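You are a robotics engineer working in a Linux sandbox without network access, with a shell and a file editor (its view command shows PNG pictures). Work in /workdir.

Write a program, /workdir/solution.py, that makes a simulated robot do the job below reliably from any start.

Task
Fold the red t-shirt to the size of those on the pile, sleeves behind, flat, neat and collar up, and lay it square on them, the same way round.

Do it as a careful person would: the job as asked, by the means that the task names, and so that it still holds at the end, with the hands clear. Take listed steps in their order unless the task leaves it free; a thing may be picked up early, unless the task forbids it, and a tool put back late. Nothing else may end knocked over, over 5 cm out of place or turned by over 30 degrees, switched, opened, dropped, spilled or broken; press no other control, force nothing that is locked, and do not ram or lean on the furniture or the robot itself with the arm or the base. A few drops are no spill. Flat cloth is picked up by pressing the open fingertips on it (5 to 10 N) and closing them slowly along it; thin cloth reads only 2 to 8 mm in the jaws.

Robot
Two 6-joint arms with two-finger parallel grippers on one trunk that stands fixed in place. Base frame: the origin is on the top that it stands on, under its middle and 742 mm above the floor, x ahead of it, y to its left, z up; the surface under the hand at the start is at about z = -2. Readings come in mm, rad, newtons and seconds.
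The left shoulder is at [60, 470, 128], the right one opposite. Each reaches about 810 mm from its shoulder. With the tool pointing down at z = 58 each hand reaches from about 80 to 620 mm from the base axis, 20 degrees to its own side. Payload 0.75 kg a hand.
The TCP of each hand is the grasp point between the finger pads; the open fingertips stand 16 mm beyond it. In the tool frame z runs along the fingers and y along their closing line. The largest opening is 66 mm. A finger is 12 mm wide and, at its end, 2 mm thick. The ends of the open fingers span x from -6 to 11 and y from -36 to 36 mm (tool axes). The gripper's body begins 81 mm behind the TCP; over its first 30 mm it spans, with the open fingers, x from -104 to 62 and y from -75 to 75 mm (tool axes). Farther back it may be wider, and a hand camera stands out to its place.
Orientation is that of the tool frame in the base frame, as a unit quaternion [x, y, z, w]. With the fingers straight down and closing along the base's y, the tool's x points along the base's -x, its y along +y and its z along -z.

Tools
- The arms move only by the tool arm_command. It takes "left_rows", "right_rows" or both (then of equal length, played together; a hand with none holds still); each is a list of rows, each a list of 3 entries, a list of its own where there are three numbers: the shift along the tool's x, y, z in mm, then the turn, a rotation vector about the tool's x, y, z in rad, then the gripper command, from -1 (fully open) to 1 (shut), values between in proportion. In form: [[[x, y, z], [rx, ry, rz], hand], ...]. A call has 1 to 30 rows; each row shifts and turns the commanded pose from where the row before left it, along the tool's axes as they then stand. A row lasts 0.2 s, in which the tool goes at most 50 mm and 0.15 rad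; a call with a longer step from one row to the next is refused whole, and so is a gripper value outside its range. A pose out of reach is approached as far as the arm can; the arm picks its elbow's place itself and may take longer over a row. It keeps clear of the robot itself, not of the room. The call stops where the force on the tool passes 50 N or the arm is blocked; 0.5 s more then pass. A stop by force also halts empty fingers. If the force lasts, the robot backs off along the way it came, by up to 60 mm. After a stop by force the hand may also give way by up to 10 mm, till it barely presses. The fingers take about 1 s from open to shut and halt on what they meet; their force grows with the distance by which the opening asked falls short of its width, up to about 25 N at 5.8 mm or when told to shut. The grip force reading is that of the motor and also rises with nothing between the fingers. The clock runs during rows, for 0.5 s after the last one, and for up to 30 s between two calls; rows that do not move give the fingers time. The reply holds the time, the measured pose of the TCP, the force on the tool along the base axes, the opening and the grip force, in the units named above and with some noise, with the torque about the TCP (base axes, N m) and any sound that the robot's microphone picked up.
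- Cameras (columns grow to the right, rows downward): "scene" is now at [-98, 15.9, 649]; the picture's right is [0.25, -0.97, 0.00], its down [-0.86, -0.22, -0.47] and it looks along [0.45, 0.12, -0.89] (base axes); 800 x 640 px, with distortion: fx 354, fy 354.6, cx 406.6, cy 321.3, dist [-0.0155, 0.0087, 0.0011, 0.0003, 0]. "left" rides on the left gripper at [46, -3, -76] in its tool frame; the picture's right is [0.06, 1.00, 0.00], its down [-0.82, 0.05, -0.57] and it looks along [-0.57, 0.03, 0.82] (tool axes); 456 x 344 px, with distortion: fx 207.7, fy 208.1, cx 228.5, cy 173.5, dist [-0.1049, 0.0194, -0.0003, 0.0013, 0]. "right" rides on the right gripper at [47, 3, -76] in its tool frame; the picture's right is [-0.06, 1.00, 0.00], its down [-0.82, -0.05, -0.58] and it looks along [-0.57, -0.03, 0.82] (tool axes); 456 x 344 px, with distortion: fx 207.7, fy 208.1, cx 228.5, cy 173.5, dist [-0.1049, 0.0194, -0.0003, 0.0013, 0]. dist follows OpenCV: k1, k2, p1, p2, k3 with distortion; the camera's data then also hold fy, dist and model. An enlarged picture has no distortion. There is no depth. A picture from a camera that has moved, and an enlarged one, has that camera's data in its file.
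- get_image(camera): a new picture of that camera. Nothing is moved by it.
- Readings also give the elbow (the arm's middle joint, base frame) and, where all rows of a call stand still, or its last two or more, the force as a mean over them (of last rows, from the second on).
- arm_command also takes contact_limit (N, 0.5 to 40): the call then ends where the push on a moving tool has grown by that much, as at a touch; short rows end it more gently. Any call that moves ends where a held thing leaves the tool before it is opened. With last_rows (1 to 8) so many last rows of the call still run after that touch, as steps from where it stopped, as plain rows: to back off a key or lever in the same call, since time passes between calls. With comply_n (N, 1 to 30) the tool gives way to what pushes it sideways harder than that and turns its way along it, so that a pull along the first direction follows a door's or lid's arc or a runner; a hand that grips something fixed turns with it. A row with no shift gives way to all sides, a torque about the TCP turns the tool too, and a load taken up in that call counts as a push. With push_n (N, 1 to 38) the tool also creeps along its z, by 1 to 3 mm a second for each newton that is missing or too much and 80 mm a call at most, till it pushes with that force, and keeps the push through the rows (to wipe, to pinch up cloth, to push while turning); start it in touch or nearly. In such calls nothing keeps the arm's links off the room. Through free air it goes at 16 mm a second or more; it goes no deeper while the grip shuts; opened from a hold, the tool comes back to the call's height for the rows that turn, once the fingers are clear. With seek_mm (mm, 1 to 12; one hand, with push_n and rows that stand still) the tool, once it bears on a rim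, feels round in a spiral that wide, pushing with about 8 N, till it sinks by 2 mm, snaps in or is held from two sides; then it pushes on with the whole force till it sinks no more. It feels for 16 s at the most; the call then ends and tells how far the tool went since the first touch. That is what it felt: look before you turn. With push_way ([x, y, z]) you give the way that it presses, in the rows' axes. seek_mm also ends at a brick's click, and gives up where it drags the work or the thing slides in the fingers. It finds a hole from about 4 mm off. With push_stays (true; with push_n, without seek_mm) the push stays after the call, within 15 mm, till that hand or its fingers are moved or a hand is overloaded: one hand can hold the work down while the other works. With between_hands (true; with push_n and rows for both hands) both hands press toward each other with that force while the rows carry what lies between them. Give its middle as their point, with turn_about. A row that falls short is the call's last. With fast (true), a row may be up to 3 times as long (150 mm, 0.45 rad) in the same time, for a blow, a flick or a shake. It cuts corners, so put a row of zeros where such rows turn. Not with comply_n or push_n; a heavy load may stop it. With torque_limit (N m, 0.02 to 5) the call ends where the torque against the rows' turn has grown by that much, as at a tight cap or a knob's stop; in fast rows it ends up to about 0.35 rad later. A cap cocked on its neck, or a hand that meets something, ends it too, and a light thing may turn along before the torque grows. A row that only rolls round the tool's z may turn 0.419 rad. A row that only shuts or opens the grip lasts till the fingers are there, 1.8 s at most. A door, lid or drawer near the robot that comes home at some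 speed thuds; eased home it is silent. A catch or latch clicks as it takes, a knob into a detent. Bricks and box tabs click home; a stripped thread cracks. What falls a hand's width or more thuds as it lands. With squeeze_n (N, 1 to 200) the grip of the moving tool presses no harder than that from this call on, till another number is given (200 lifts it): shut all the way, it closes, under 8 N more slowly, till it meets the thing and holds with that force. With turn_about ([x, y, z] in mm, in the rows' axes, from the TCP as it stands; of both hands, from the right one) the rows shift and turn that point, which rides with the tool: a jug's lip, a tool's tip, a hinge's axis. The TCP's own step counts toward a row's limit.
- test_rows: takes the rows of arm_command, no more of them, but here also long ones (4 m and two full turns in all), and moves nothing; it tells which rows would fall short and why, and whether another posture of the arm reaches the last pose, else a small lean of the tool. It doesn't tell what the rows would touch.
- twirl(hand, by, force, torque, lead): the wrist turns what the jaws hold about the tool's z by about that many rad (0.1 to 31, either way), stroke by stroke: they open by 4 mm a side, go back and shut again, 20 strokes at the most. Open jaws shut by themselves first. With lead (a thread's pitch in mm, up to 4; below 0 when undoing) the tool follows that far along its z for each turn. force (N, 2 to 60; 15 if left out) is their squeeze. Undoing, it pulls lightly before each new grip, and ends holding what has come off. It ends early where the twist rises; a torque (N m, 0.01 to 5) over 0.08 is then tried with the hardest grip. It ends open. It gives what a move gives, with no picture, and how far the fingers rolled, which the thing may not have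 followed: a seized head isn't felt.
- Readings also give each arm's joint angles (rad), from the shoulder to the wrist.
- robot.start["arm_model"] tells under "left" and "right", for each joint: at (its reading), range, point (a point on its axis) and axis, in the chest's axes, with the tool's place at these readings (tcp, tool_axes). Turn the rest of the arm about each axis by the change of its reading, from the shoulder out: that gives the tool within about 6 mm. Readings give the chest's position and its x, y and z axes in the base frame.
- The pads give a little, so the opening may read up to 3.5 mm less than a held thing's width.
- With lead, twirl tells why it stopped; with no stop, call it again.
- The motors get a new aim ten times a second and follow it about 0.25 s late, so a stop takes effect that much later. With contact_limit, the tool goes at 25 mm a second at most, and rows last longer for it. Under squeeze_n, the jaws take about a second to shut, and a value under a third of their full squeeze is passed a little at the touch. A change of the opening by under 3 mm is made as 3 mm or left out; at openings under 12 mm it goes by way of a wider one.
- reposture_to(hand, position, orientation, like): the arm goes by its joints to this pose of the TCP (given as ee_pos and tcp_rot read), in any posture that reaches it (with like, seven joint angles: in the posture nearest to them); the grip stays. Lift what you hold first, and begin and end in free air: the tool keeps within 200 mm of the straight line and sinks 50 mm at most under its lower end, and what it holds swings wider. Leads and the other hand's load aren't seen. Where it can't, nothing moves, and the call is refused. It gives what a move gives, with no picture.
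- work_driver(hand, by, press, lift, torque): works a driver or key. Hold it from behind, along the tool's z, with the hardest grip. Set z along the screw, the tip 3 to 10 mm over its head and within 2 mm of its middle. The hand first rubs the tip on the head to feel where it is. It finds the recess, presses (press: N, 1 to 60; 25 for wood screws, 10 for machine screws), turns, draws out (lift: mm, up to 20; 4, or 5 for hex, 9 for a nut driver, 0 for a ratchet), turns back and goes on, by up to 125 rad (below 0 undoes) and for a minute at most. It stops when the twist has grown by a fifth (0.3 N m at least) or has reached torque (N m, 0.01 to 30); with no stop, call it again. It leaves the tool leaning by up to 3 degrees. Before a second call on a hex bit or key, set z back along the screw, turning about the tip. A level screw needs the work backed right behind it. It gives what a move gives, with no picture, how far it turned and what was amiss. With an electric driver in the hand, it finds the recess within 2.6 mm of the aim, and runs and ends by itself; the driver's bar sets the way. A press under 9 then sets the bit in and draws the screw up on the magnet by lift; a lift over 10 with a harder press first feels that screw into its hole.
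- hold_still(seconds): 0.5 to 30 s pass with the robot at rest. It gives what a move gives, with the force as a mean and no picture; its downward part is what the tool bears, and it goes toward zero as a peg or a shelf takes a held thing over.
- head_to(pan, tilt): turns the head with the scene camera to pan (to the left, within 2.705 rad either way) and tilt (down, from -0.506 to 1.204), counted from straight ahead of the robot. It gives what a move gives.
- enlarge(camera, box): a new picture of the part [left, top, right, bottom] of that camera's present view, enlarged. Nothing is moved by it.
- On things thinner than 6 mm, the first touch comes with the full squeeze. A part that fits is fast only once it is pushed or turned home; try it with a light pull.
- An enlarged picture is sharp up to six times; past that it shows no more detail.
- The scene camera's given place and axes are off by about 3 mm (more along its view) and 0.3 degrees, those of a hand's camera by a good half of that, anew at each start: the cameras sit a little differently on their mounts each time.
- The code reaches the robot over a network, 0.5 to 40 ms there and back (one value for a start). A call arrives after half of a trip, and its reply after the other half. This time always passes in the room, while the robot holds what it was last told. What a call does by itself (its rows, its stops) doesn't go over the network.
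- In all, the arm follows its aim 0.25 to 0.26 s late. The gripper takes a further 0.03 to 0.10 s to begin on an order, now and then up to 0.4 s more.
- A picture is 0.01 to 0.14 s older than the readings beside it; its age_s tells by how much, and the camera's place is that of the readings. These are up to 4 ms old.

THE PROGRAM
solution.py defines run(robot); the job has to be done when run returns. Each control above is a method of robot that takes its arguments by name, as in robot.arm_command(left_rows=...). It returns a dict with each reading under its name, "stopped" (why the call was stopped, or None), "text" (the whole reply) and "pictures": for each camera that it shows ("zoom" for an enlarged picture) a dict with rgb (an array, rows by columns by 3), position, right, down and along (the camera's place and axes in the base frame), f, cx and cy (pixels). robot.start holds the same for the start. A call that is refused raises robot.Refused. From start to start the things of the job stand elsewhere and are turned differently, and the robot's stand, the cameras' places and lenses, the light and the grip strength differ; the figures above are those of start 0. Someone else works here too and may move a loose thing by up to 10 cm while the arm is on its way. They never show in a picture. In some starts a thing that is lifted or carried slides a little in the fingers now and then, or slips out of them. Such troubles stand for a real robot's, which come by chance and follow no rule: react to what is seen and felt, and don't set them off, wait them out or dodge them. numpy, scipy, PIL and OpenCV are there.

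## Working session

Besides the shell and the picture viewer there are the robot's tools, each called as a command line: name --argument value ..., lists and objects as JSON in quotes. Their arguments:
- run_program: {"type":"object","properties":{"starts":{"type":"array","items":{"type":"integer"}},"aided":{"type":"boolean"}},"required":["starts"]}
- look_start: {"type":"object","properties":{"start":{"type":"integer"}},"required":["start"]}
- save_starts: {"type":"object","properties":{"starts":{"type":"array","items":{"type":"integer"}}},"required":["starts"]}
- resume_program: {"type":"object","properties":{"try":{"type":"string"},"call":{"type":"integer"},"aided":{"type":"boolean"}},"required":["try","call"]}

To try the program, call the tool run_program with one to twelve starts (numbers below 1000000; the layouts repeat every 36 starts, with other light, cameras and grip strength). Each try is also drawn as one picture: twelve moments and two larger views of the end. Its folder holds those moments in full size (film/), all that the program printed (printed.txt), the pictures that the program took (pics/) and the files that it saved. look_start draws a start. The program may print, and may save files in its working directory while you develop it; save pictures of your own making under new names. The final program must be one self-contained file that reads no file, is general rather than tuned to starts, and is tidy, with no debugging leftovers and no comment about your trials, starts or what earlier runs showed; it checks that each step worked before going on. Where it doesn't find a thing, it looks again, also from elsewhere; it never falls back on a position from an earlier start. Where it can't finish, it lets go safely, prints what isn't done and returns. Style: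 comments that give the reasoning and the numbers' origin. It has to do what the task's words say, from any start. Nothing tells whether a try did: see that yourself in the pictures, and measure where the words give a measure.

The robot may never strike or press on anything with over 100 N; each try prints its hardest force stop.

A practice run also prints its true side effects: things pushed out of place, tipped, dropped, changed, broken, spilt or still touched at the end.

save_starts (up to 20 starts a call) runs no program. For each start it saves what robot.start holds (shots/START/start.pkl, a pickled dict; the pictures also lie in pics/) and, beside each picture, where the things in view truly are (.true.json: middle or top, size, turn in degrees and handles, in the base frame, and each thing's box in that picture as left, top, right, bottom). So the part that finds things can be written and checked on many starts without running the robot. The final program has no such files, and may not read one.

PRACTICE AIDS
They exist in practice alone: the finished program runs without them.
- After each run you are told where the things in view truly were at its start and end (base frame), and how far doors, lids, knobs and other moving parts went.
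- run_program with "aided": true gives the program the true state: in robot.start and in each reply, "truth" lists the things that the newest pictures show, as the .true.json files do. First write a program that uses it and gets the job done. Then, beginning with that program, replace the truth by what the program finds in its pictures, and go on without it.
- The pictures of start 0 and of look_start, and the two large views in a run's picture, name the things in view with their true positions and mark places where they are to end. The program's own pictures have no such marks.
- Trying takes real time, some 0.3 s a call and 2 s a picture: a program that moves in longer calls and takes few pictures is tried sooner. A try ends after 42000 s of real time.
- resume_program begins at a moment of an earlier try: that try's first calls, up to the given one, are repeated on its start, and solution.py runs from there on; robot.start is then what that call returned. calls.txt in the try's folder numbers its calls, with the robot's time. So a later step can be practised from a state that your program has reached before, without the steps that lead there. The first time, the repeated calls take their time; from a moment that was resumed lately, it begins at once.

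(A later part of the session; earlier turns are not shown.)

```bash
cd /workdir && ls && wc -l src/* && cat src/a_base.py
```

```text
__pycache__
dev
exp
mk.sh
pics
runs
shots
solution.py
src
src_v037
src_v045
src_v1
start0
v
  260 src/a_base.py
  241 src/b_see.py
  284 src/c_arms.py
  744 src/d_job.py
  131 src/z_dev.py
 1660 total
"""Fold the red t-shirt and lay it on the pile.

The shirt is opened by lifting it at two corners and laying it down again, till
it lies flat, face down, collar toward the robot. Sides and sleeves are folded
onto its back and the hem up to the collar. The packet is then lifted by its
fold and turned over onto the pile, which brings the collar on top.

Lengths are in mm, angles in rad. A place on the table is a complex number
x + iy, a direction is one of length 1, and multiplying by it turns.
"""
from collections import namedtuple
from itertools import combinations, product
import re

import cv2
import numpy as np
from scipy.ndimage import gaussian_filter1d, maximum_filter1d
from scipy.spatial import cKDTree
from scipy.spatial.transform import Rotation

HANDS = ("left", "right")
SIDE = {"left": 1, "right": -1}

# The robot, from its description and its arm model.
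SHOULDER = {"left": 60 + 470j, "right": 60 - 470j}
SHOULDER_Z = 128
UPPER_ARM, FOREARM = 306, 300
TCP_TO_TIP, WRIST_TO_TIP = 16, 216
# A little inside the joints' ends; the elbow keeps 0.43 rad from straight, where it would be weak and jerky.
JOINT_RANGES = np.array([(-3, 3), (-1.5, 1.38), (0.43, 2.8), (-1.6, 1.6), (-1.7, 2.1), (-2.9, 2.9)])
EASY_ROLL, FULL_ROLL = 1.35, 2.6        # the joint ends at 3.1
FULL_OPENING = 66
MAST = -15 + 0j             # carries the scene camera
# Middles of balls of about 30 mm radius that cover the gripper's body (tool axes, from the tips).
BODY = np.array([(0, -50, -120), (0, 0, -120), (0, 50, -120), (35, 0, -105),
                 (-45, 0, -130), (-80, 0, -130), (0, 0, -175), (0, 0, -220)])

# The robot stands on the work top, so that is within about 1 cm of z = 0. This is near
# enough for the cameras; the fingers find the top by touch each time.
TABLE_Z = -4
PILE_HEIGHT = 36            # two folded shirts
PACKET_HEIGHT = 52          # the middle of the rounded edge of a third one on top
TUB_HEIGHT = 70

# Half the outline of the flat shirt: along its axis from the collar + i * across.
# Collar tip, shoulder, upper and lower end of the cuff, armpit, hem corner.
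HALF_SHIRT = np.array([51j, 8 + 60j, 105 + 243j, 187 + 198j, 172 + 158j, 430 + 157j])
HEM = HALF_SHIRT[-1]
FLAT_AREA = 145000
CHEST = 165                 # from the collar tips to the middle of the print
WAIST = 232                 # from the hem to the halving pinch; the fold forms about 20 nearer the hem
LEAD = 18                   # of the hem beyond the halved shirt's shoulders: it then ends just short of the collar's tips
CREASE = 87                 # from the axis to a side fold: about half the pile's width


class Failed(Exception):
    """A step did not work."""


# ------------------------------------------------------------------ geometry

def unit(z):
    return z / np.maximum(np.abs(z), 1e-9)


def dot(a, b):
    return (a * np.conj(b)).real


def turn(angle):
    return np.exp(1j * angle)


def xy(places):
    return np.stack([np.real(places), np.imag(places)], axis=-1)


def xyz(places, z):
    return np.stack(np.broadcast_arrays(np.real(places), np.imag(places), z), axis=-1).astype(float)


def landing(start, rays, height):
    """Where rays from `start` meet the level `height` above the table."""
    reach = (TABLE_Z + height - start[..., 2]) / np.minimum(rays[:, 2], -1e-3)
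    return (start + reach[:, None] * rays) @ (1, 1j, 0)


def resample(line, spacing):
    """Evenly spaced points along a polyline."""
    line = np.asarray(line, complex)
    run = np.r_[0, np.cumsum(np.abs(np.diff(line)))]
    return np.interp(np.arange(0, run[-1], spacing), run, line)


def mirrored(half, spacing):
    """Points all round the shape of which `half` is the left half."""
    return resample(np.r_[half, np.conj(half)[::-1], half[0]], spacing)


def grid(low, high, spacing):
    """Points filling the rectangle between two corners."""
    return np.add.outer(np.arange(low.real, high.real + 1, spacing),
                        1j * np.arange(low.imag, high.imag + 1, spacing))


class Frame(namedtuple("Frame", "origin axis")):
    """A thing's own coordinates on the table. The length of `axis` is its scale."""

    def at(self, own):
        return self.origin + self.axis * own

    def own(self, place):
        return (place - self.origin) / self.axis

    def carry(self, own):
        return Frame(self.at(own.origin), self.axis * own.axis)

    def relative(self, frame):
        return Frame(self.own(frame.origin), frame.axis / self.axis)

    def along(self, distance):
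        return Frame(self.at(distance), self.axis)

    @property
    def ahead(self):
        return unit(self.axis)


class Outline:
    """A closed outline on the table: anticlockwise points with their outward normals."""

    SPACING = 2

    def __init__(self, ring, height):
        self.height = height
        self.area = (np.conj(ring) * np.roll(ring, -1)).imag.sum() / 2
        if self.area < 0:
            ring, self.area = ring[::-1], -self.area
        ring = gaussian_filter1d(ring, 1.5, mode="wrap")
        self.points = resample(np.r_[ring, ring[0]], self.SPACING)
        self.normals = -1j * unit(np.roll(self.points, -2) - np.roll(self.points, 2))
        self.tree = cKDTree(xy(self.points))

    def distance(self, places):
        return self.tree.query(xy(places))[0]

    def covers(self, places):
        nearest = self.tree.query(xy(places))[1]
        return dot(places - self.points[nearest], self.normals[nearest]) < 0

    def filled(self, spacing=10):
        corners = [complex(*corner) for corner in (self.tree.mins, self.tree.maxes)]
        places = grid(*corners, spacing).ravel()
        return np.r_[self.points, places[self.covers(places)]]

    def edge(self, near, direction, half_width=6):
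        """Where the line through `near` leaves the shape going along `direction`."""
        own = (self.points - near) / direction
        hits = own.real[(np.abs(own.imag) < half_width) & (dot(self.normals, direction) > 0)]
        if not len(hits):
            raise Failed("the shirt's edge is not where it should be")
        closest = hits[np.argmin(np.abs(hits))]
        return near + direction * hits[np.abs(hits - closest) < 15].mean()

    def corners(self, leg=30):
        """(place, outward direction, bend) of each corner that points outward."""
        steps = leg // self.SPACING
        before = unit(self.points - np.roll(self.points, steps))
        after = unit(np.roll(self.points, -steps) - self.points)
        bend = np.angle(after / before)
        peaks = (bend == maximum_filter1d(bend, steps + 1, mode="wrap")) & (bend > 0.5)
        return [(self.points[i], unit(before[i] - after[i]), bend[i]) for i in np.flatnonzero(peaks)]

    def fit(self, shape, frame, weights=1.0, spread=(15, 0.1, 0.04)):
        """Shift, turn and scale `frame` a little, so that `shape`, given in it, lies on the outline.

        `spread` is how much of each is to be expected. Points without a partner count less and less.
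        """
        stiffness = np.diag(1 / np.array([spread[0], *spread]) ** 2)
        weights = np.broadcast_to(weights, shape.shape)
        weights = 2 * weights / weights.sum()       # as telling as eight points good to 2 mm
        change, fitted = np.zeros(4), frame
        for doubt in (30, 20, 20, 12, 12, 8, 8, 6, 6, 6):
            places = fitted.at(shape)
            gap, partner = self.tree.query(xy(places))
            normal, arm = self.normals[partner], places - fitted.origin
            slope = np.c_[normal.real, normal.imag, dot(1j * arm, normal), dot(arm, normal)]
            pull = slope.T * weights / (1 + (gap / doubt) ** 2) ** 2
            miss = dot(places - self.points[partner], normal)
            change -= np.linalg.solve(pull @ slope + stiffness, pull @ miss + stiffness @ change)
            fitted = Frame(frame.origin + complex(*change[:2]), frame.axis * np.exp(change[3] + 1j * change[2]))
        return fitted


# ------------------------------------------------------------------ pictures

class Picture:
    """A camera's picture, sorted into the colours of the things."""

    def __init__(self, data):
        self.position = np.array(data["position"], float)
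        self.axes = np.array([data["right"], data["down"], data["along"]], float)
        self.lens = np.array([[data["f"], 0, data["cx"]], [0, data.get("fy", data["f"]), data["cy"]], [0, 0, 1]])
        self.distortion = np.array(data.get("dist", np.zeros(5)), float)

        # The pale top is taken for white, which cancels the light's and the camera's colour cast.
        rgb = cv2.GaussianBlur(np.asarray(data["rgb"], np.float32), (0, 0), 0.8) + 4
        top, bottom = rgb.max(axis=2), rgb.min(axis=2)
        pale = (bottom > 0.6 * np.percentile(bottom, 97)) & (np.abs(np.log(rgb[..., 0] / rgb[..., 1])) < 0.25)
        white = np.median(rgb[pale], axis=0) if pale.mean() > 0.02 else np.full(3, top.max())
        r, g, b = cv2.split(rgb / white.astype(np.float32))
        self.light = (r + g + b) / 3
        self.black = np.maximum(r, g) < 0.42
        self.red = (r > 1.18 * g + 0.1) & (r > 1.2 * b)
        self.yellow = (g > 1.6 * b) & (r > 0.85 * g) & (g > 0.55) & ~self.red
        self.green = (g > 1.17 * r) & (g > 1.08 * b) & (g > 0.2)
        self.blue = (b > 1.15 * r + 0.15) & (b > g)
        self.black &= ~self.red

    def pixels(self, points):
        seen = (np.reshape(points, (-1, 3)) - self.position) @ self.axes.T
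        found = cv2.projectPoints(seen, np.zeros(3), np.zeros(3), self.lens, self.distortion)[0]
        return found.reshape(np.shape(points)[:-1] + (2,))

    def rays(self, pixels):
        flat = cv2.undistortPoints(np.asarray(pixels, float).reshape(-1, 1, 2), self.lens, self.distortion)[:, 0]
        return np.c_[flat, np.ones(len(flat))] @ self.axes

    def sample(self, layer, places, height):
        """The values of `layer` at places in the room; zero outside the picture."""
        column, row = np.moveaxis(np.rint(self.pixels(xyz(places, TABLE_Z + height))).astype(int), -1, 0)
        inside = (row >= 0) & (row < layer.shape[0]) & (column >= 0) & (column < layer.shape[1])
        return layer[row * inside, column * inside] * inside

    @staticmethod
    def borders(mask):
        mask = cv2.morphologyEx(mask.astype(np.uint8), cv2.MORPH_OPEN, np.ones((3, 3)))
        mask = cv2.morphologyEx(mask, cv2.MORPH_CLOSE, np.ones((3, 3)))
        rings = cv2.findContours(mask, cv2.RETR_EXTERNAL, cv2.CHAIN_APPROX_NONE)[0]
        return [ring[:, 0] for ring in rings if len(ring) > 60]

    def outline(self, mask, height):
        """The largest garment-sized patch of `mask` within the arms' reach, or None."""
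        rings = [landing(self.position, self.rays(ring), height) for ring in self.borders(mask)]
        found = [Outline(ring, height) for ring in rings
                 if -100 < ring.mean().real < 620 and abs(ring.mean().imag) < 640
                 and np.abs(ring - ring.mean()).max() < 450]
        return max((o for o in found if o.area > 100 ** 2), key=lambda o: o.area, default=None)

    def shirt(self, height):
        return self.outline(self.red | self.yellow, height)

    def shirt_edge(self):
        """Rays to the shirt's true edge: not where a finger or the picture's frame cuts it off."""
        hidden = cv2.morphologyEx(self.black.astype(np.uint8), cv2.MORPH_OPEN, np.ones((3, 3)))
        hidden[:len(hidden) // 3] = 0       # the fingers don't reach into the top third: that is shadow
        hidden[[0, -1]] = hidden[:, [0, -1]] = 1
        hidden = cv2.dilate(hidden, np.ones((11, 11)))
        edge = [p for ring in self.borders(self.red | self.yellow) for p in ring if not hidden[p[1], p[0]]]
        return self.rays(edge) if edge else np.zeros((0, 3))
```

```bash
cd /workdir && cat src/b_see.py
```

```text
# ------------------------------------------------------------------ recognising things

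def find_square_end(outline, chest, depth):
    """The frame, in its middle and pointing inward, of a straight edge as wide as the shirt's body, from which
    both sides run on squarely for `depth`, and which lies below the chest if that shows. None if there is none."""
    corner = 1j * HEM.imag
    shape = resample([corner + depth, corner, -corner, -corner + depth], 6)
    best, best_miss = None, 9
    for (a, _, _), (b, _, _) in combinations(outline.corners(), 2):
        if 220 < abs(a - b) < 350:
            axis = 1j * unit(a - b)
            axis *= 1 if dot(axis, outline.points.mean() - a) > 0 else -1
            end = outline.fit(shape, Frame((a + b) / 2, axis), spread=(30, 0.2, 0.01))
            miss = np.sqrt(np.mean(outline.distance(end.at(shape)) ** 2))
            below_chest = not chest or abs(end.own(chest.origin) - (HEM.real - CHEST)) < 70
            if miss < best_miss and 0.92 < abs(end.axis) < 1.08 and below_chest:
                best, best_miss = end, miss
    return best


def free_length(outline, hem):
    """How far up from the hem both sides are clear of the sleeves."""
    own = hem.own(outline.points)
    return own.real[(np.abs(own.imag) > HEM.imag + 22) & (own.real > 60)].min(initial=260)


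def find_chest(outline, picture):
    """The frame of the print on the chest, pointing to the collar, or None if it doesn't show.

    It is a lemon with a leaf at its upper right. If the leaf is hidden: most of the shirt lies below the print.
    """
    places = outline.filled(3)
    lemon = places[picture.sample(picture.yellow, places, 8)]
    if 9 * len(lemon) < 1000:
        return None
    around = lemon.mean() + grid(-70 - 70j, 70 + 70j, 2).ravel()
    leaf = around[picture.sample(picture.green, around, 8) & outline.covers(around)]
    if 4 * len(leaf) < 100:
        return Frame(lemon.mean(), unit(lemon.mean() - places.mean()))
    return Frame(lemon.mean(), unit(leaf.mean() - lemon.mean()) * turn(0.41))


def find_hem_corners(outline, chest):
    """(place, outward direction) of both corners of the hem, if it lies open:
    those of a square end, or the ends of a straight edge below the chest."""
    sides = np.array([1j, -1j])
    hem = find_square_end(outline, chest, 130)
    if hem:
        return [(outline.points[np.abs(outline.points - hem.at(side * HEM.imag + 30 * (side - 1))).argmin()],
                 hem.ahead * unit(side - 1)) for side in sides]
    corners = [(place, outward) for place, outward, bend in outline.corners() if bend > 0.9]
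    if not (chest and corners):
        return None
    expected = chest.at(CHEST - HEM.real + sides * HEM.imag)
    found = [min(corners, key=lambda corner: abs(corner[0] - place)) for place in expected]
    places = np.array([place for place, _ in found])
    straight = 275 < abs(places[0] - places[1]) < 340 and outline.distance(resample(places, 10)).max() < 30
    return found if straight and np.abs(places - expected).max() < 90 else None


def find_flat(outline, chest, leeway):
    """If the shirt lies flat, face up and collar away from the robot: the frame of the line on which to lift it
    for halving. A print more than `leeway` off its place means that the front has slid over the back."""
    hem = chest and find_square_end(outline, chest, 190)
    if hem is None or hem.ahead.real < 0.7:
        return None
    shoulder = resample([HEM.real + 60j, HEM.real - 42 + 140j], 10)
    if outline.distance(hem.at(np.r_[shoulder, np.conj(shoulder)])).max() > 18 + leeway:
        return None
    astray = hem.own(chest.origin) - (HEM.real - CHEST)
    waist = WAIST + astray.real / 2
    if abs(astray) > leeway or free_length(outline, hem) < waist + 10:
        return None
    return Frame(hem.at(waist), hem.ahead)


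def find_collar(picture, expected, height, reach):
    """The frame between the collar's tips, within `reach` of `expected`, and how clearly it shows:
    by what part the shadows to both sides of its front band, which is 14 wide, are darker than that."""
    across = np.linspace(-0.92, 0.92, 31)
    neckline = resample(62 * (np.abs(across) ** 2.1 - 1) + 58j * across, 3)
    normals = 1j * unit(np.gradient(neckline))
    shifts = grid(-reach, reach, 2).ravel()
    cloth = picture.light * cv2.erode(picture.red.astype(np.uint8), np.ones((3, 3)))
    light = np.array([picture.sample(cloth, expected.at(shifts[:, None] + neckline + off * normals), height)
                      for off in (10, 7, 2, -2, -7, -10)])
    shadows, band = np.minimum(light[[0, 4]], light[[1, 5]]), light[2:4].mean(axis=0) + 1e-6
    clarity = np.mean(np.clip(1 - shadows / band, -0.2, 0.2) * light.all(axis=0), axis=(0, 2))
    return expected.along(shifts[clarity.argmax()]), clarity.max()


# The halved shirt: its frame lies in the middle of the fold. Then come two places in that frame: between the
# collar's tips, and where the line of the left side fold meets the shoulder's edge. The hem lies `lead` beyond that.
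Halved = namedtuple("Halved", "frame collar shoulder lead")


def find_halved(outline, picture, laid):
    corner = 1j * HEM.imag
    fold = outline.fit(resample([corner + 25, corner, -corner, -corner + 25], 6), laid.along(-20), spread=(30, 0.2, 0.03))
    fold = Frame(fold.origin, fold.ahead)
    collar = fold.own(find_collar(picture, fold.along(HEM.real / 2 + 8), 8, 34 + 34j)[0].origin)
    shoulder = collar + complex(-np.interp(CREASE, HALF_SHIRT[:3].imag, HALF_SHIRT[:3].real), CREASE)
    edge = fold.own(outline.edge(fold.at(shoulder), fold.axis))
    # The shoulder slopes away, so farther out the hem shows from under it, unless it falls far short.
    own = fold.own(outline.points[dot(outline.normals, fold.axis) > 0.98]) - edge
    showing = own[(own.imag > -10) & (own.imag < 70) & (own.real > -40)]
    hem = edge + (min(np.median(showing.real), 0) if len(showing) > 6 else -20)
    shoulder = min(edge, shoulder, key=np.real)
    return Halved(fold, collar, shoulder, (hem - shoulder).real)


class Box(namedtuple("Box", "frame length width")):
    """A folded shirt: its frame lies in its middle and points along its length."""

    def filled(self, margin=0):
        corner = complex(self.length / 2 + margin, self.width / 2 + margin)
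        return self.frame.at(grid(-corner, corner, 10)).ravel()

    def beyond(self, places):
        """How far places lie beyond the ends, and beyond the sides."""
        return np.abs(xy(self.frame.own(places))) - (self.length / 2, self.width / 2)


def fit_box(outline, about):
    """The rectangle whose sides the outline follows, lengthwise within 45 degrees of `about`."""
    # Raised to the fourth power, the directions of all four sides agree.
    sides = unit(np.roll(outline.points, 20) - outline.points) / about
    axis = about * turn(np.angle(np.sum(sides ** 4)) / 4)
    ends = [np.percentile(dot(outline.points, way)[dot(outline.normals, way) > 0.7], 70)
            for way in axis * np.array([1, -1, 1j, -1j])]
    middle = axis * complex(ends[0] - ends[1], ends[2] - ends[3]) / 2
    return Box(Frame(middle, axis), ends[0] + ends[1], ends[2] + ends[3])


def find_pile(picture, about=None):
    """The top shirt of the pile, with its frame pointing to its collar (which lies `about` that way), or None."""
    outline = picture.outline(picture.green, PILE_HEIGHT - 10)
    if outline is None:
        return None
    box = fit_box(outline, about or 1)
    if about:
        return box
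    if box.width > box.length:
        box = fit_box(outline, 1j * box.frame.axis)
    # The collar's band and shadow make one end's middle much less even than the other's.
    band = grid(box.length / 2 - 75 - 20j, box.length / 2 - 22 + 20j, 2)
    contrast = [picture.sample(picture.light, box.frame.at(end * band), PILE_HEIGHT).mean(axis=1).std()
                for end in (1, -1)]
    axis = box.frame.axis * (1 if contrast[0] > contrast[1] else -1)
    return box._replace(frame=Frame(box.frame.origin, axis))


# The folded shirt is gauged against the pile at both ends of each side, going round from the left shoulder.
OUTWARD = np.repeat([1, -1j, -1, 1j], 2)
ENDWARD = OUTWARD * np.tile([1j, -1j], 4)
FLUSH = np.array([7, 5, 3, 3, 1, 1, 3, 3])          # what the gauges read on a twin of the pile's shirts
SETTLING = np.array([-12, -1, 6, 5, 6, 12, -3, 1])  # how they change as the shirt is let go and patted flat

Packet = namedtuple("Packet", "box overhangs aside faults")


def judge_packet(outline, picture, pile, held=()):
    """Measure the folded shirt on the pile, which may still be `held` at two places: how far it stands out at
    each gauge, how far left of its middle the collar lies, and its faults, each as a part of what is allowed."""
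    box = fit_box(outline, pile.frame.axis)
    own, middle = pile.frame.own(outline.points), pile.frame.own(box.frame.origin)
    reach = [dot(own, out)[dot(own - middle, end) > 45].max(initial=0) for out, end in zip(OUTWARD, ENDWARD)]
    overhangs = reach - np.abs(dot(complex(pile.length, pile.width) / 2, OUTWARD)) - FLUSH + SETTLING * bool(held)
    collar_end, right, fold_end, left = sides = overhangs.reshape(4, 2)
    collar, clarity = find_collar(picture, box.frame.along(box.length / 2), PACKET_HEIGHT + 8, 36 + 60j)
    aside = box.frame.own(collar.origin).imag
    # What stands higher than the rest seems farther from the camera than it is.
    nearer = outline.points - 14 * unit(outline.points - complex(*picture.position[:2]))
    jutting = np.minimum(box.beyond(outline.points).max(axis=1), box.beyond(nearer).max(axis=1))
    for place in held:      # the fingers draw out a tuft, which sinks back when they let go
        jutting[np.abs(outline.points - place) < 75] -= 15
    around = box.filled(60)
    bare = box.beyond(around[picture.sample(picture.green, around, PILE_HEIGHT - 10)]).max(axis=1)
    return Packet(box, overhangs, aside, {
        "its length is wrong": abs(collar_end.max() + fold_end.max()) / 25,
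        "its width is wrong": abs(right.max() + left.max()) / 25,
        "its edges are off the pile's": np.abs(overhangs).max() / 25,
        "it lies askew": np.abs(np.diff(sides)).max() / 25,
        "it leaves the pile bare": np.sort(np.r_[bare, np.zeros(4)])[-4] / 25,
        "something sticks out": jutting.max() / 15,
        "it is not square": (1 - outline.area / (box.length * box.width)) / (0.22 if held else 0.15),
        "its collar is not in the middle": abs(aside) / 28,
        "its collar does not show": (0.045 / max(clarity, 0.03)) ** 2})


def hand_error(views, outline, place, floor=None):
    """How far a hand has to aim beside `place` to meet it, or None if the shirt isn't as in `outline`.

    The hand's readings are up to 1 cm and 6 degrees off, but its camera is true to its fingers. So the hand is
    shifted and turned about its fingertips till the edge in its `views` (picture, read pose) lies on the outline.
    `floor` is the height that it read on the table.
    """
    tips, cameras, rays = [], [], []
    for picture, pose in views:
        edge = picture.shirt_edge()
        seen = landing(picture.position, edge, outline.height)
        chosen = np.unique(np.round(seen / 4), return_index=True)[1]
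        for ray in edge[chosen[np.abs(seen[chosen] - place) < 200]]:
            tips.append(pose.point((0, 0, 0)))
            cameras.append(picture.position - tips[-1])
            rays.append(ray)
    if len(rays) < 15:
        return None
    tips, cameras, rays = map(np.array, (tips, cameras, rays))

    def edge_with(error):
        spin = Rotation.from_rotvec(error[3:])
        return landing(tips + error[:3] + spin.apply(cameras), spin.apply(rays), outline.height)

    expected = np.array([0, 0, 0 if floor is None else TABLE_Z - floor, 0, 0, 0])
    stiffness = np.diag(1 / np.array([12, 12, 7 if floor is None else 1.5, 0.04, 0.04, 0.04]) ** 2)
    error = expected.astype(float)
    for doubt in (30, 25, 20, 15, 12, 10, 8, 8, 6, 6, 6, 6):
        seen = edge_with(error)
        gap, partner = outline.tree.query(xy(seen))
        normal = outline.normals[partner]
        slope = np.array([dot(edge_with(error + nudge) - seen, normal) / 1e-4 for nudge in 1e-4 * np.eye(6)])
        # The edge's height is unsure, which tells the more the flatter a ray is. Six points in a row count as one.
        slant = dot(rays @ (1, 1j, 0), normal) / rays[:, 2]
        unsure = 1 + (np.abs(seen - place) / 50) ** 2 + (slant * (1 + outline.height / 4)) ** 2
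        pull = slope / (6 * 1.5 ** 2 * unsure) / (1 + gap ** 2 / (doubt ** 2 + 9 * unsure)) ** 2
        miss = dot(seen - outline.points[partner], normal)
        error -= np.linalg.solve(pull @ slope.T + stiffness, pull @ miss + stiffness @ (error - expected))
    agreeing = np.average(gap < 6 + outline.height / 3, weights=1 / unsure)
    return -complex(*error[:2]) if agreeing > 0.5 and np.hypot(*error[:2]) < 35 else None


def find_tub(picture):
    """Places covered by the tub. Only under it is there blue both at table and at rim height."""
    places = grid(100 - 700j, 760 + 760j, 10)
    covered = picture.sample(picture.blue, places, 0) & picture.sample(picture.blue, places, TUB_HEIGHT)
    covered = cv2.morphologyEx(covered.astype(np.uint8), cv2.MORPH_CLOSE, np.ones((5, 5)))
    covered = cv2.morphologyEx(covered, cv2.MORPH_OPEN, np.ones((5, 5)))
    return places[cv2.dilate(covered, np.ones((5, 5))) > 0]     # the rim is wider than the foot
```

```bash
cd /workdir && cat src/c_arms.py
```

```text
# ------------------------------------------------------------------ poses of the hands

def leaning(lean):
    """The rotation that swings downward fingertips toward `lean`, by its length."""
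    return Rotation.from_rotvec([lean.imag, -lean.real, 0]).as_matrix()


def orientation(facing, lean=0j):
    """Fingers down, the tool's -x along `facing`; then leaning."""
    return leaning(lean) @ [[-facing.real, -facing.imag, 0], [-facing.imag, facing.real, 0], [0, 0, -1]]


class Pose(namedtuple("Pose", "place z rot opening")):
    """Where the fingertips are, how the tool is turned and how far it is open."""

    def moved(self, by=0, up=0, **changes):
        return self._replace(place=self.place + by, z=self.z + up, **changes)

    def point(self, in_tool):
        return xyz(self.place, self.z) + np.asarray(in_tool) @ self.rot.T

    @property
    def facing(self):
        return unit(complex(self.rot[1, 1] - self.rot[0, 0], -self.rot[1, 0] - self.rot[0, 1]))

    @property
    def lowest(self):
        """The height of the lowest corner of the fingertips, which span x from -6 to 11."""
        return self.point([(x, y * self.opening / 2, 0) for x in (-6, 11) for y in (-1, 1)])[:, 2].min()

    @property
    def lean(self):
        return np.arccos(np.clip(-self.rot[2, 2], -1, 1))


def joints(hand, pose):
    """Heading, upper arm from upright, elbow from straight, forearm's twist, wrist's bend and tool's roll."""
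    x, y, z = pose.point((0, 0, -WRIST_TO_TIP)) - xyz(SHOULDER[hand], SHOULDER_Z)
    span = np.clip(np.linalg.norm((x, y, z)), 10, UPPER_ARM + FOREARM)
    elbow = np.arccos((span ** 2 - UPPER_ARM ** 2 - FOREARM ** 2) / (2 * UPPER_ARM * FOREARM))
    heading, upper = np.arctan2(y, x), np.arctan2(np.hypot(x, y), z) - np.angle(UPPER_ARM + FOREARM * turn(elbow))
    tool = Rotation.from_euler("ZY", (heading, upper + elbow)).as_matrix().T @ pose.rot
    sideways = tool[0] + 1j * tool[1]
    twist = np.angle(sideways[2] ** 2) / 2
    sideways /= turn(twist)
    return np.array([heading, upper, elbow, twist, np.arctan2(sideways[2].real, tool[2, 2]),
                     np.arctan2(*sideways[:2].imag)])


def pose_of(hand, angles, opening):
    heading, upper, elbow = angles[:3]
    wrist = (UPPER_ARM + FOREARM * turn(elbow)) * turn(upper)      # up + i * outward
    rot = (Rotation.from_euler("ZY", (heading, upper + elbow)) * Rotation.from_euler("ZYZ", angles[3:])).as_matrix()
    x, y, z = WRIST_TO_TIP * rot[:, 2]
    return Pose(SHOULDER[hand] + wrist.imag * turn(heading) + complex(x, y), SHOULDER_Z + wrist.real + z, rot, opening)


def reachable(hand, pose):
    angles = joints(hand, pose)
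    return np.all((JOINT_RANGES[:, 0] < angles) & (angles < JOINT_RANGES[:, 1]))


def clear_of_wall(pose):
    return pose.point(BODY)[:, 0].max() < FAR_LIMIT - 30


def has_room(hand, pose):
    """Whether the forearm and the gripper's body keep clear of the mast, the arm's own base and the wall."""
    body = pose.point(BODY)[:, :2] @ (1, 1j)
    forearm = SHOULDER[hand] + np.linspace(0.5, 1, 11) * (body[-1] - SHOULDER[hand])
    return (abs(pose.place - MAST) > 120 and np.abs(np.r_[body, forearm] - MAST).min() > 85
            and np.abs(body - SHOULDER[hand]).min() > 143 and clear_of_wall(pose))


def carrying(hand, place, z, facing, opening=0, lean=0j):
    """The pose at a place. If the reach asks for that, it leans away from the shoulder, and at last falls a little short."""
    away = unit(place - SHOULDER[hand])
    for short, kept in product((0, 10, 20, 35), lean * np.array([1, 0.6, 0.3, 0])):
        for more in np.arange(0, 1.55 - abs(kept), 0.05):
            pose = Pose(place - short * away, z, orientation(facing, kept + more * away), opening)
            if reachable(hand, pose) and clear_of_wall(pose):
                return pose
    raise Failed(f"the {hand} hand does not reach far enough")


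def nearest_reachable(hand, pose):
    """The pose with the fingers swung as little as the reach asks. The wrist stays bent down, so it need not flip."""
    swings = sorted(grid(-1.4 - 1.4j, 0.5 + 0.5j, 0.1).ravel(), key=abs)
    for short, swing in product((0, 15, 35), swings):
        swung = pose.moved(short * unit(SHOULDER[hand] - pose.place), rot=pose.rot @ leaning(swing))
        twist, bend = joints(hand, swung)[3:5]
        if abs(twist) < 1.35 and bend * np.cos(twist) > 0.25 and reachable(hand, swung) and has_room(hand, swung):
            return swung
    raise Failed(f"the {hand} hand does not reach far enough")


def apart(poses):
    left, right = (pose.point(BODY) for pose in poses)
    return np.linalg.norm(left[:, None] - right, axis=2).min() > 90


def carrying_both(places, heights, facings, tilt=0j):
    """Poses for the left and the right hand side by side, their bodies leaning apart as far as they must."""
    inward = unit(places[1] - places[0])
    for lean in np.arange(0, 1.3, 0.1):
        poses = [carrying(hand, place, z, facing, 0, tilt + lean * inward * SIDE[hand])
                 for hand, place, z, facing in zip(HANDS, places, heights, facings)]
        if apart(poses):
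            return poses
    raise Failed("the hands would meet")


def withdrawn(hand, pose, distance):
    """The pose drawn back along the fingers, or more steeply if there is no room behind them."""
    x, y, z = -distance * pose.rot[:, 2]
    lean = pose.lean * unit(complex(*pose.rot[:2, 2]))
    for part in (1, 0.5, 0):
        back = carrying(hand, pose.place + part * complex(x, y), pose.z + max(z, distance / 2), pose.facing,
                        pose.opening, lean)
        if has_room(hand, back):
            break
    return back


def looking(hand, pose):
    """The pose from which the hand's camera has the place of `pose` and its surroundings in clear view."""
    back = withdrawn(hand, pose.moved(opening=FULL_OPENING), 125)
    aside = back.moved(-35 * pose.facing)
    return aside if reachable(hand, aside) and has_room(hand, aside) else back


# A pinch on the cloth's edge: one finger on the cloth and one, `outward` of it, on the table, so that
# all layers come between them. `slack` is how far the closing line may be turned from `outward`.
# The hand faces to the side of `facing`, or else away from its shoulder. On thick cloth the inner finger
# would hold the outer one off the table, and the lowest layers would pass under it: so the hand is tilted
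# by `dip`, outer finger down, and goes inward by `scoop` as it shuts.
Grip = namedtuple("Grip", "place outward opening slack facing dip scoop", defaults=[None, 0, 0])


def pinching(hand, grip):
    """(cost, pose) for each way to make a pinch. For reach, the hand leans about the closing line."""
    away = grip.facing or grip.place - SHOULDER[hand]
    ways = []
    for twist, lean in product(np.linspace(-1, 1, 7) * grip.slack, np.arange(0, 1.01, 0.05)):
        facing = 1j * grip.outward * turn(twist)
        facing *= 1 if dot(facing, away) > 0 else -1
        # The fingers' ends span x from -6 to 11; leaning, they bear on the corner at 11.
        bearing = 2.5 + 6 * min(1, lean / 0.3)
        rot = orientation(facing, lean * facing)
        rot = rot @ Rotation.from_rotvec([grip.dip * np.sign(dot(1j * facing, grip.outward)), 0, 0]).as_matrix()
        pose = Pose(grip.place + bearing * facing, TABLE_Z, rot, grip.opening)
        if has_room(hand, pose) and reachable(hand, pose) and reachable(hand, pose.moved(up=45)):
            ways.append((lean + 0.7 * abs(twist), pose))
    return ways


def plan_pinch(grips):
    """The most upright poses for one or two pinches that keep the hands apart, or None."""
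    ways = product(*(pinching(hand, grip) for hand, grip in grips.items()))
    for way in sorted(ways, key=lambda way: sum(cost ** 2 for cost, _ in way)):
        poses = [pose for _, pose in way]
        if len(poses) == 1 or apart(poses):
            return dict(zip(grips, poses))
    return None


# ------------------------------------------------------------------ moving

class Arms:
    """Turns way points into rows. Rows count from the commanded pose, so that is kept here as `aim`."""

    def __init__(self, robot):
        self.robot = robot
        self.readings = robot.hold_still(seconds=0.5)
        self.aim = {hand: self.read(hand) for hand in HANDS}

    def read(self, hand):
        rot = Rotation.from_quat(self.readings[hand + "_tcp_rot"]).as_matrix()
        x, y, z = np.array(self.readings[hand + "_ee_pos"]) + TCP_TO_TIP * rot[:, 2]
        return Pose(complex(x, y), z, rot, min(self.readings[hand + "_opening"], FULL_OPENING))

    def holds(self, hand):
        """Empty jaws read 0; one ply of the shirt reads about 1 mm."""
        return self.aim[hand].opening == 0 and self.read(hand).opening > 0.6

    def move(self, ways, step=46, **options):
        """Go through each hand's list of poses, both hands in step. Returns the hand that touched, if any."""
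        tracks = {hand: [self.aim[hand]] for hand in ways}
        legs = list(zip(*ways.values()))
        for goals, stride in zip(legs, np.broadcast_to(step, len(legs))):
            starts = [track[-1] for track in tracks.values()]
            turns = [Rotation.from_matrix(a.rot.T @ b.rot).as_rotvec() for a, b in zip(starts, goals)]
            longest = max(np.hypot(abs(b.place - a.place), b.z - a.z) for a, b in zip(starts, goals))
            count = int(np.ceil(max(1, longest / stride, np.linalg.norm(turns, axis=1).max() / 0.147)))
            for track, a, b, spin in zip(tracks.values(), starts, goals, turns):
                track += [Pose(a.place + part * (b.place - a.place), a.z + part * (b.z - a.z),
                               a.rot @ Rotation.from_rotvec(part * spin).as_matrix(), b.opening)
                          for part in np.arange(1, count + 1) / count]
        for first in range(0, len(next(iter(tracks.values()))) - 1, 30):
            touched = self.play({hand: track[first:first + 31] for hand, track in tracks.items()}, options)
            if touched:
                return touched
        return None

    def play(self, tracks, options):
        rows = {hand + "_rows": [self.row(a, b) for a, b in zip(track, track[1:])] for hand, track in tracks.items()}
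        try:
            self.readings = self.robot.arm_command(**rows, **options)
        except self.robot.Refused as refusal:
            raise Failed(f"a move was refused: {refusal}") from None
        stopped = self.readings["stopped"] or ""
        touch = re.search(r"\((\w+) hand\).*as much as was asked", stopped)
        short = re.search(r"\w+ hand out of reach.*(would meet|short by \d\d)", self.readings["text"])
        for hand, track in tracks.items():
            self.aim[hand] = track[-1]
            if stopped or short:
                self.settle(hand)
        if short or stopped and not touch:
            raise Failed(stopped or short[0])
        return touch[1] if touch else None

    def settle(self, hand):
        """Count on from where the hand has really got to."""
        self.aim[hand] = self.read(hand)._replace(opening=self.aim[hand].opening)

    @staticmethod
    def row(a, b):
        tcp = (0, 0, -TCP_TO_TIP)
        return [(a.rot.T @ (b.point(tcp) - a.point(tcp))).tolist(),
                Rotation.from_matrix(a.rot.T @ b.rot).as_rotvec().tolist(),
                float(np.clip(1 - 2 * b.opening / FULL_OPENING, -1, 1))]

    def swing(self, hand, goal):
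        """Way points on which all joints turn evenly, so that none meets its end; raised where they would dip."""
        start, parts, way = self.aim[hand], np.linspace(0, 1, 5)[1:-1], []
        for part in parts:
            angles = (1 - part) * joints(hand, start) + part * joints(hand, goal)
            pose, lowest = pose_of(hand, angles, goal.opening), start.z + part * (goal.z - start.z)
            while (pose.z < lowest or not clear_of_wall(pose)) and angles[1] > JOINT_RANGES[1, 0]:
                angles[1] -= 0.02
                pose = pose_of(hand, angles, goal.opening)
            way.append(pose)
        return way + [goal]

    def approach(self, poses, distance=75):
        """Bring the empty hands to poses over the table, from `distance` behind them."""
        self.move({hand: self.swing(hand, withdrawn(hand, goal, distance)) + [goal] for hand, goal in poses.items()})

    def touch_down(self, hands, surface=TABLE_Z):
        """Lower the hands till they touch. Joint friction also sets off the stop, so high ones don't count."""
        hands = list(hands)
        for _ in range(10):
            touched = self.move({hand: [self.aim[hand]._replace(z=surface - 20)] for hand in hands},
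                                step=5, contact_limit=5)
            if touched and self.read(touched).lowest < surface + 14:
                hands.remove(touched)
            if not hands:
                return
            if not touched:
                break
        raise Failed("the fingers did not find the table")

    def pressed(self, hand):
        """The aim that makes a touching hand press with 5 to 10 N.

        The soft arm gives with the square of its reach, and a little outward too.
        """
        out = self.aim[hand].place - SHOULDER[hand]
        depth = 2.5 + 1.1 * (abs(out) / 200) ** 2
        return self.aim[hand].moved(-0.4 * depth * unit(out))._replace(z=self.read(hand).z - depth)

    def shut(self, shifts):
        """Shut the fingers while the hands shift, and wait till they are there: the cloth reads 8 mm at most."""
        ways = {hand: [self.aim[hand].moved(shift, opening=0)] * 2 for hand, shift in shifts.items()}
        if any(shifts.values()):    # in steps, so that the hands keep up with the fingers
            for hand, shift in shifts.items():
                ways[hand][:0] = [self.aim[hand].moved(part * shift, opening=opening) for part, opening
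                                  in zip(np.linspace(0.2, 1, 7), np.linspace(self.aim[hand].opening, 15, 7))]
        self.move(ways, squeeze_n=24)
        for _ in range(3):
            if max(self.read(hand).opening for hand in shifts) > 8:
                self.readings = self.robot.hold_still(seconds=0.5)
```

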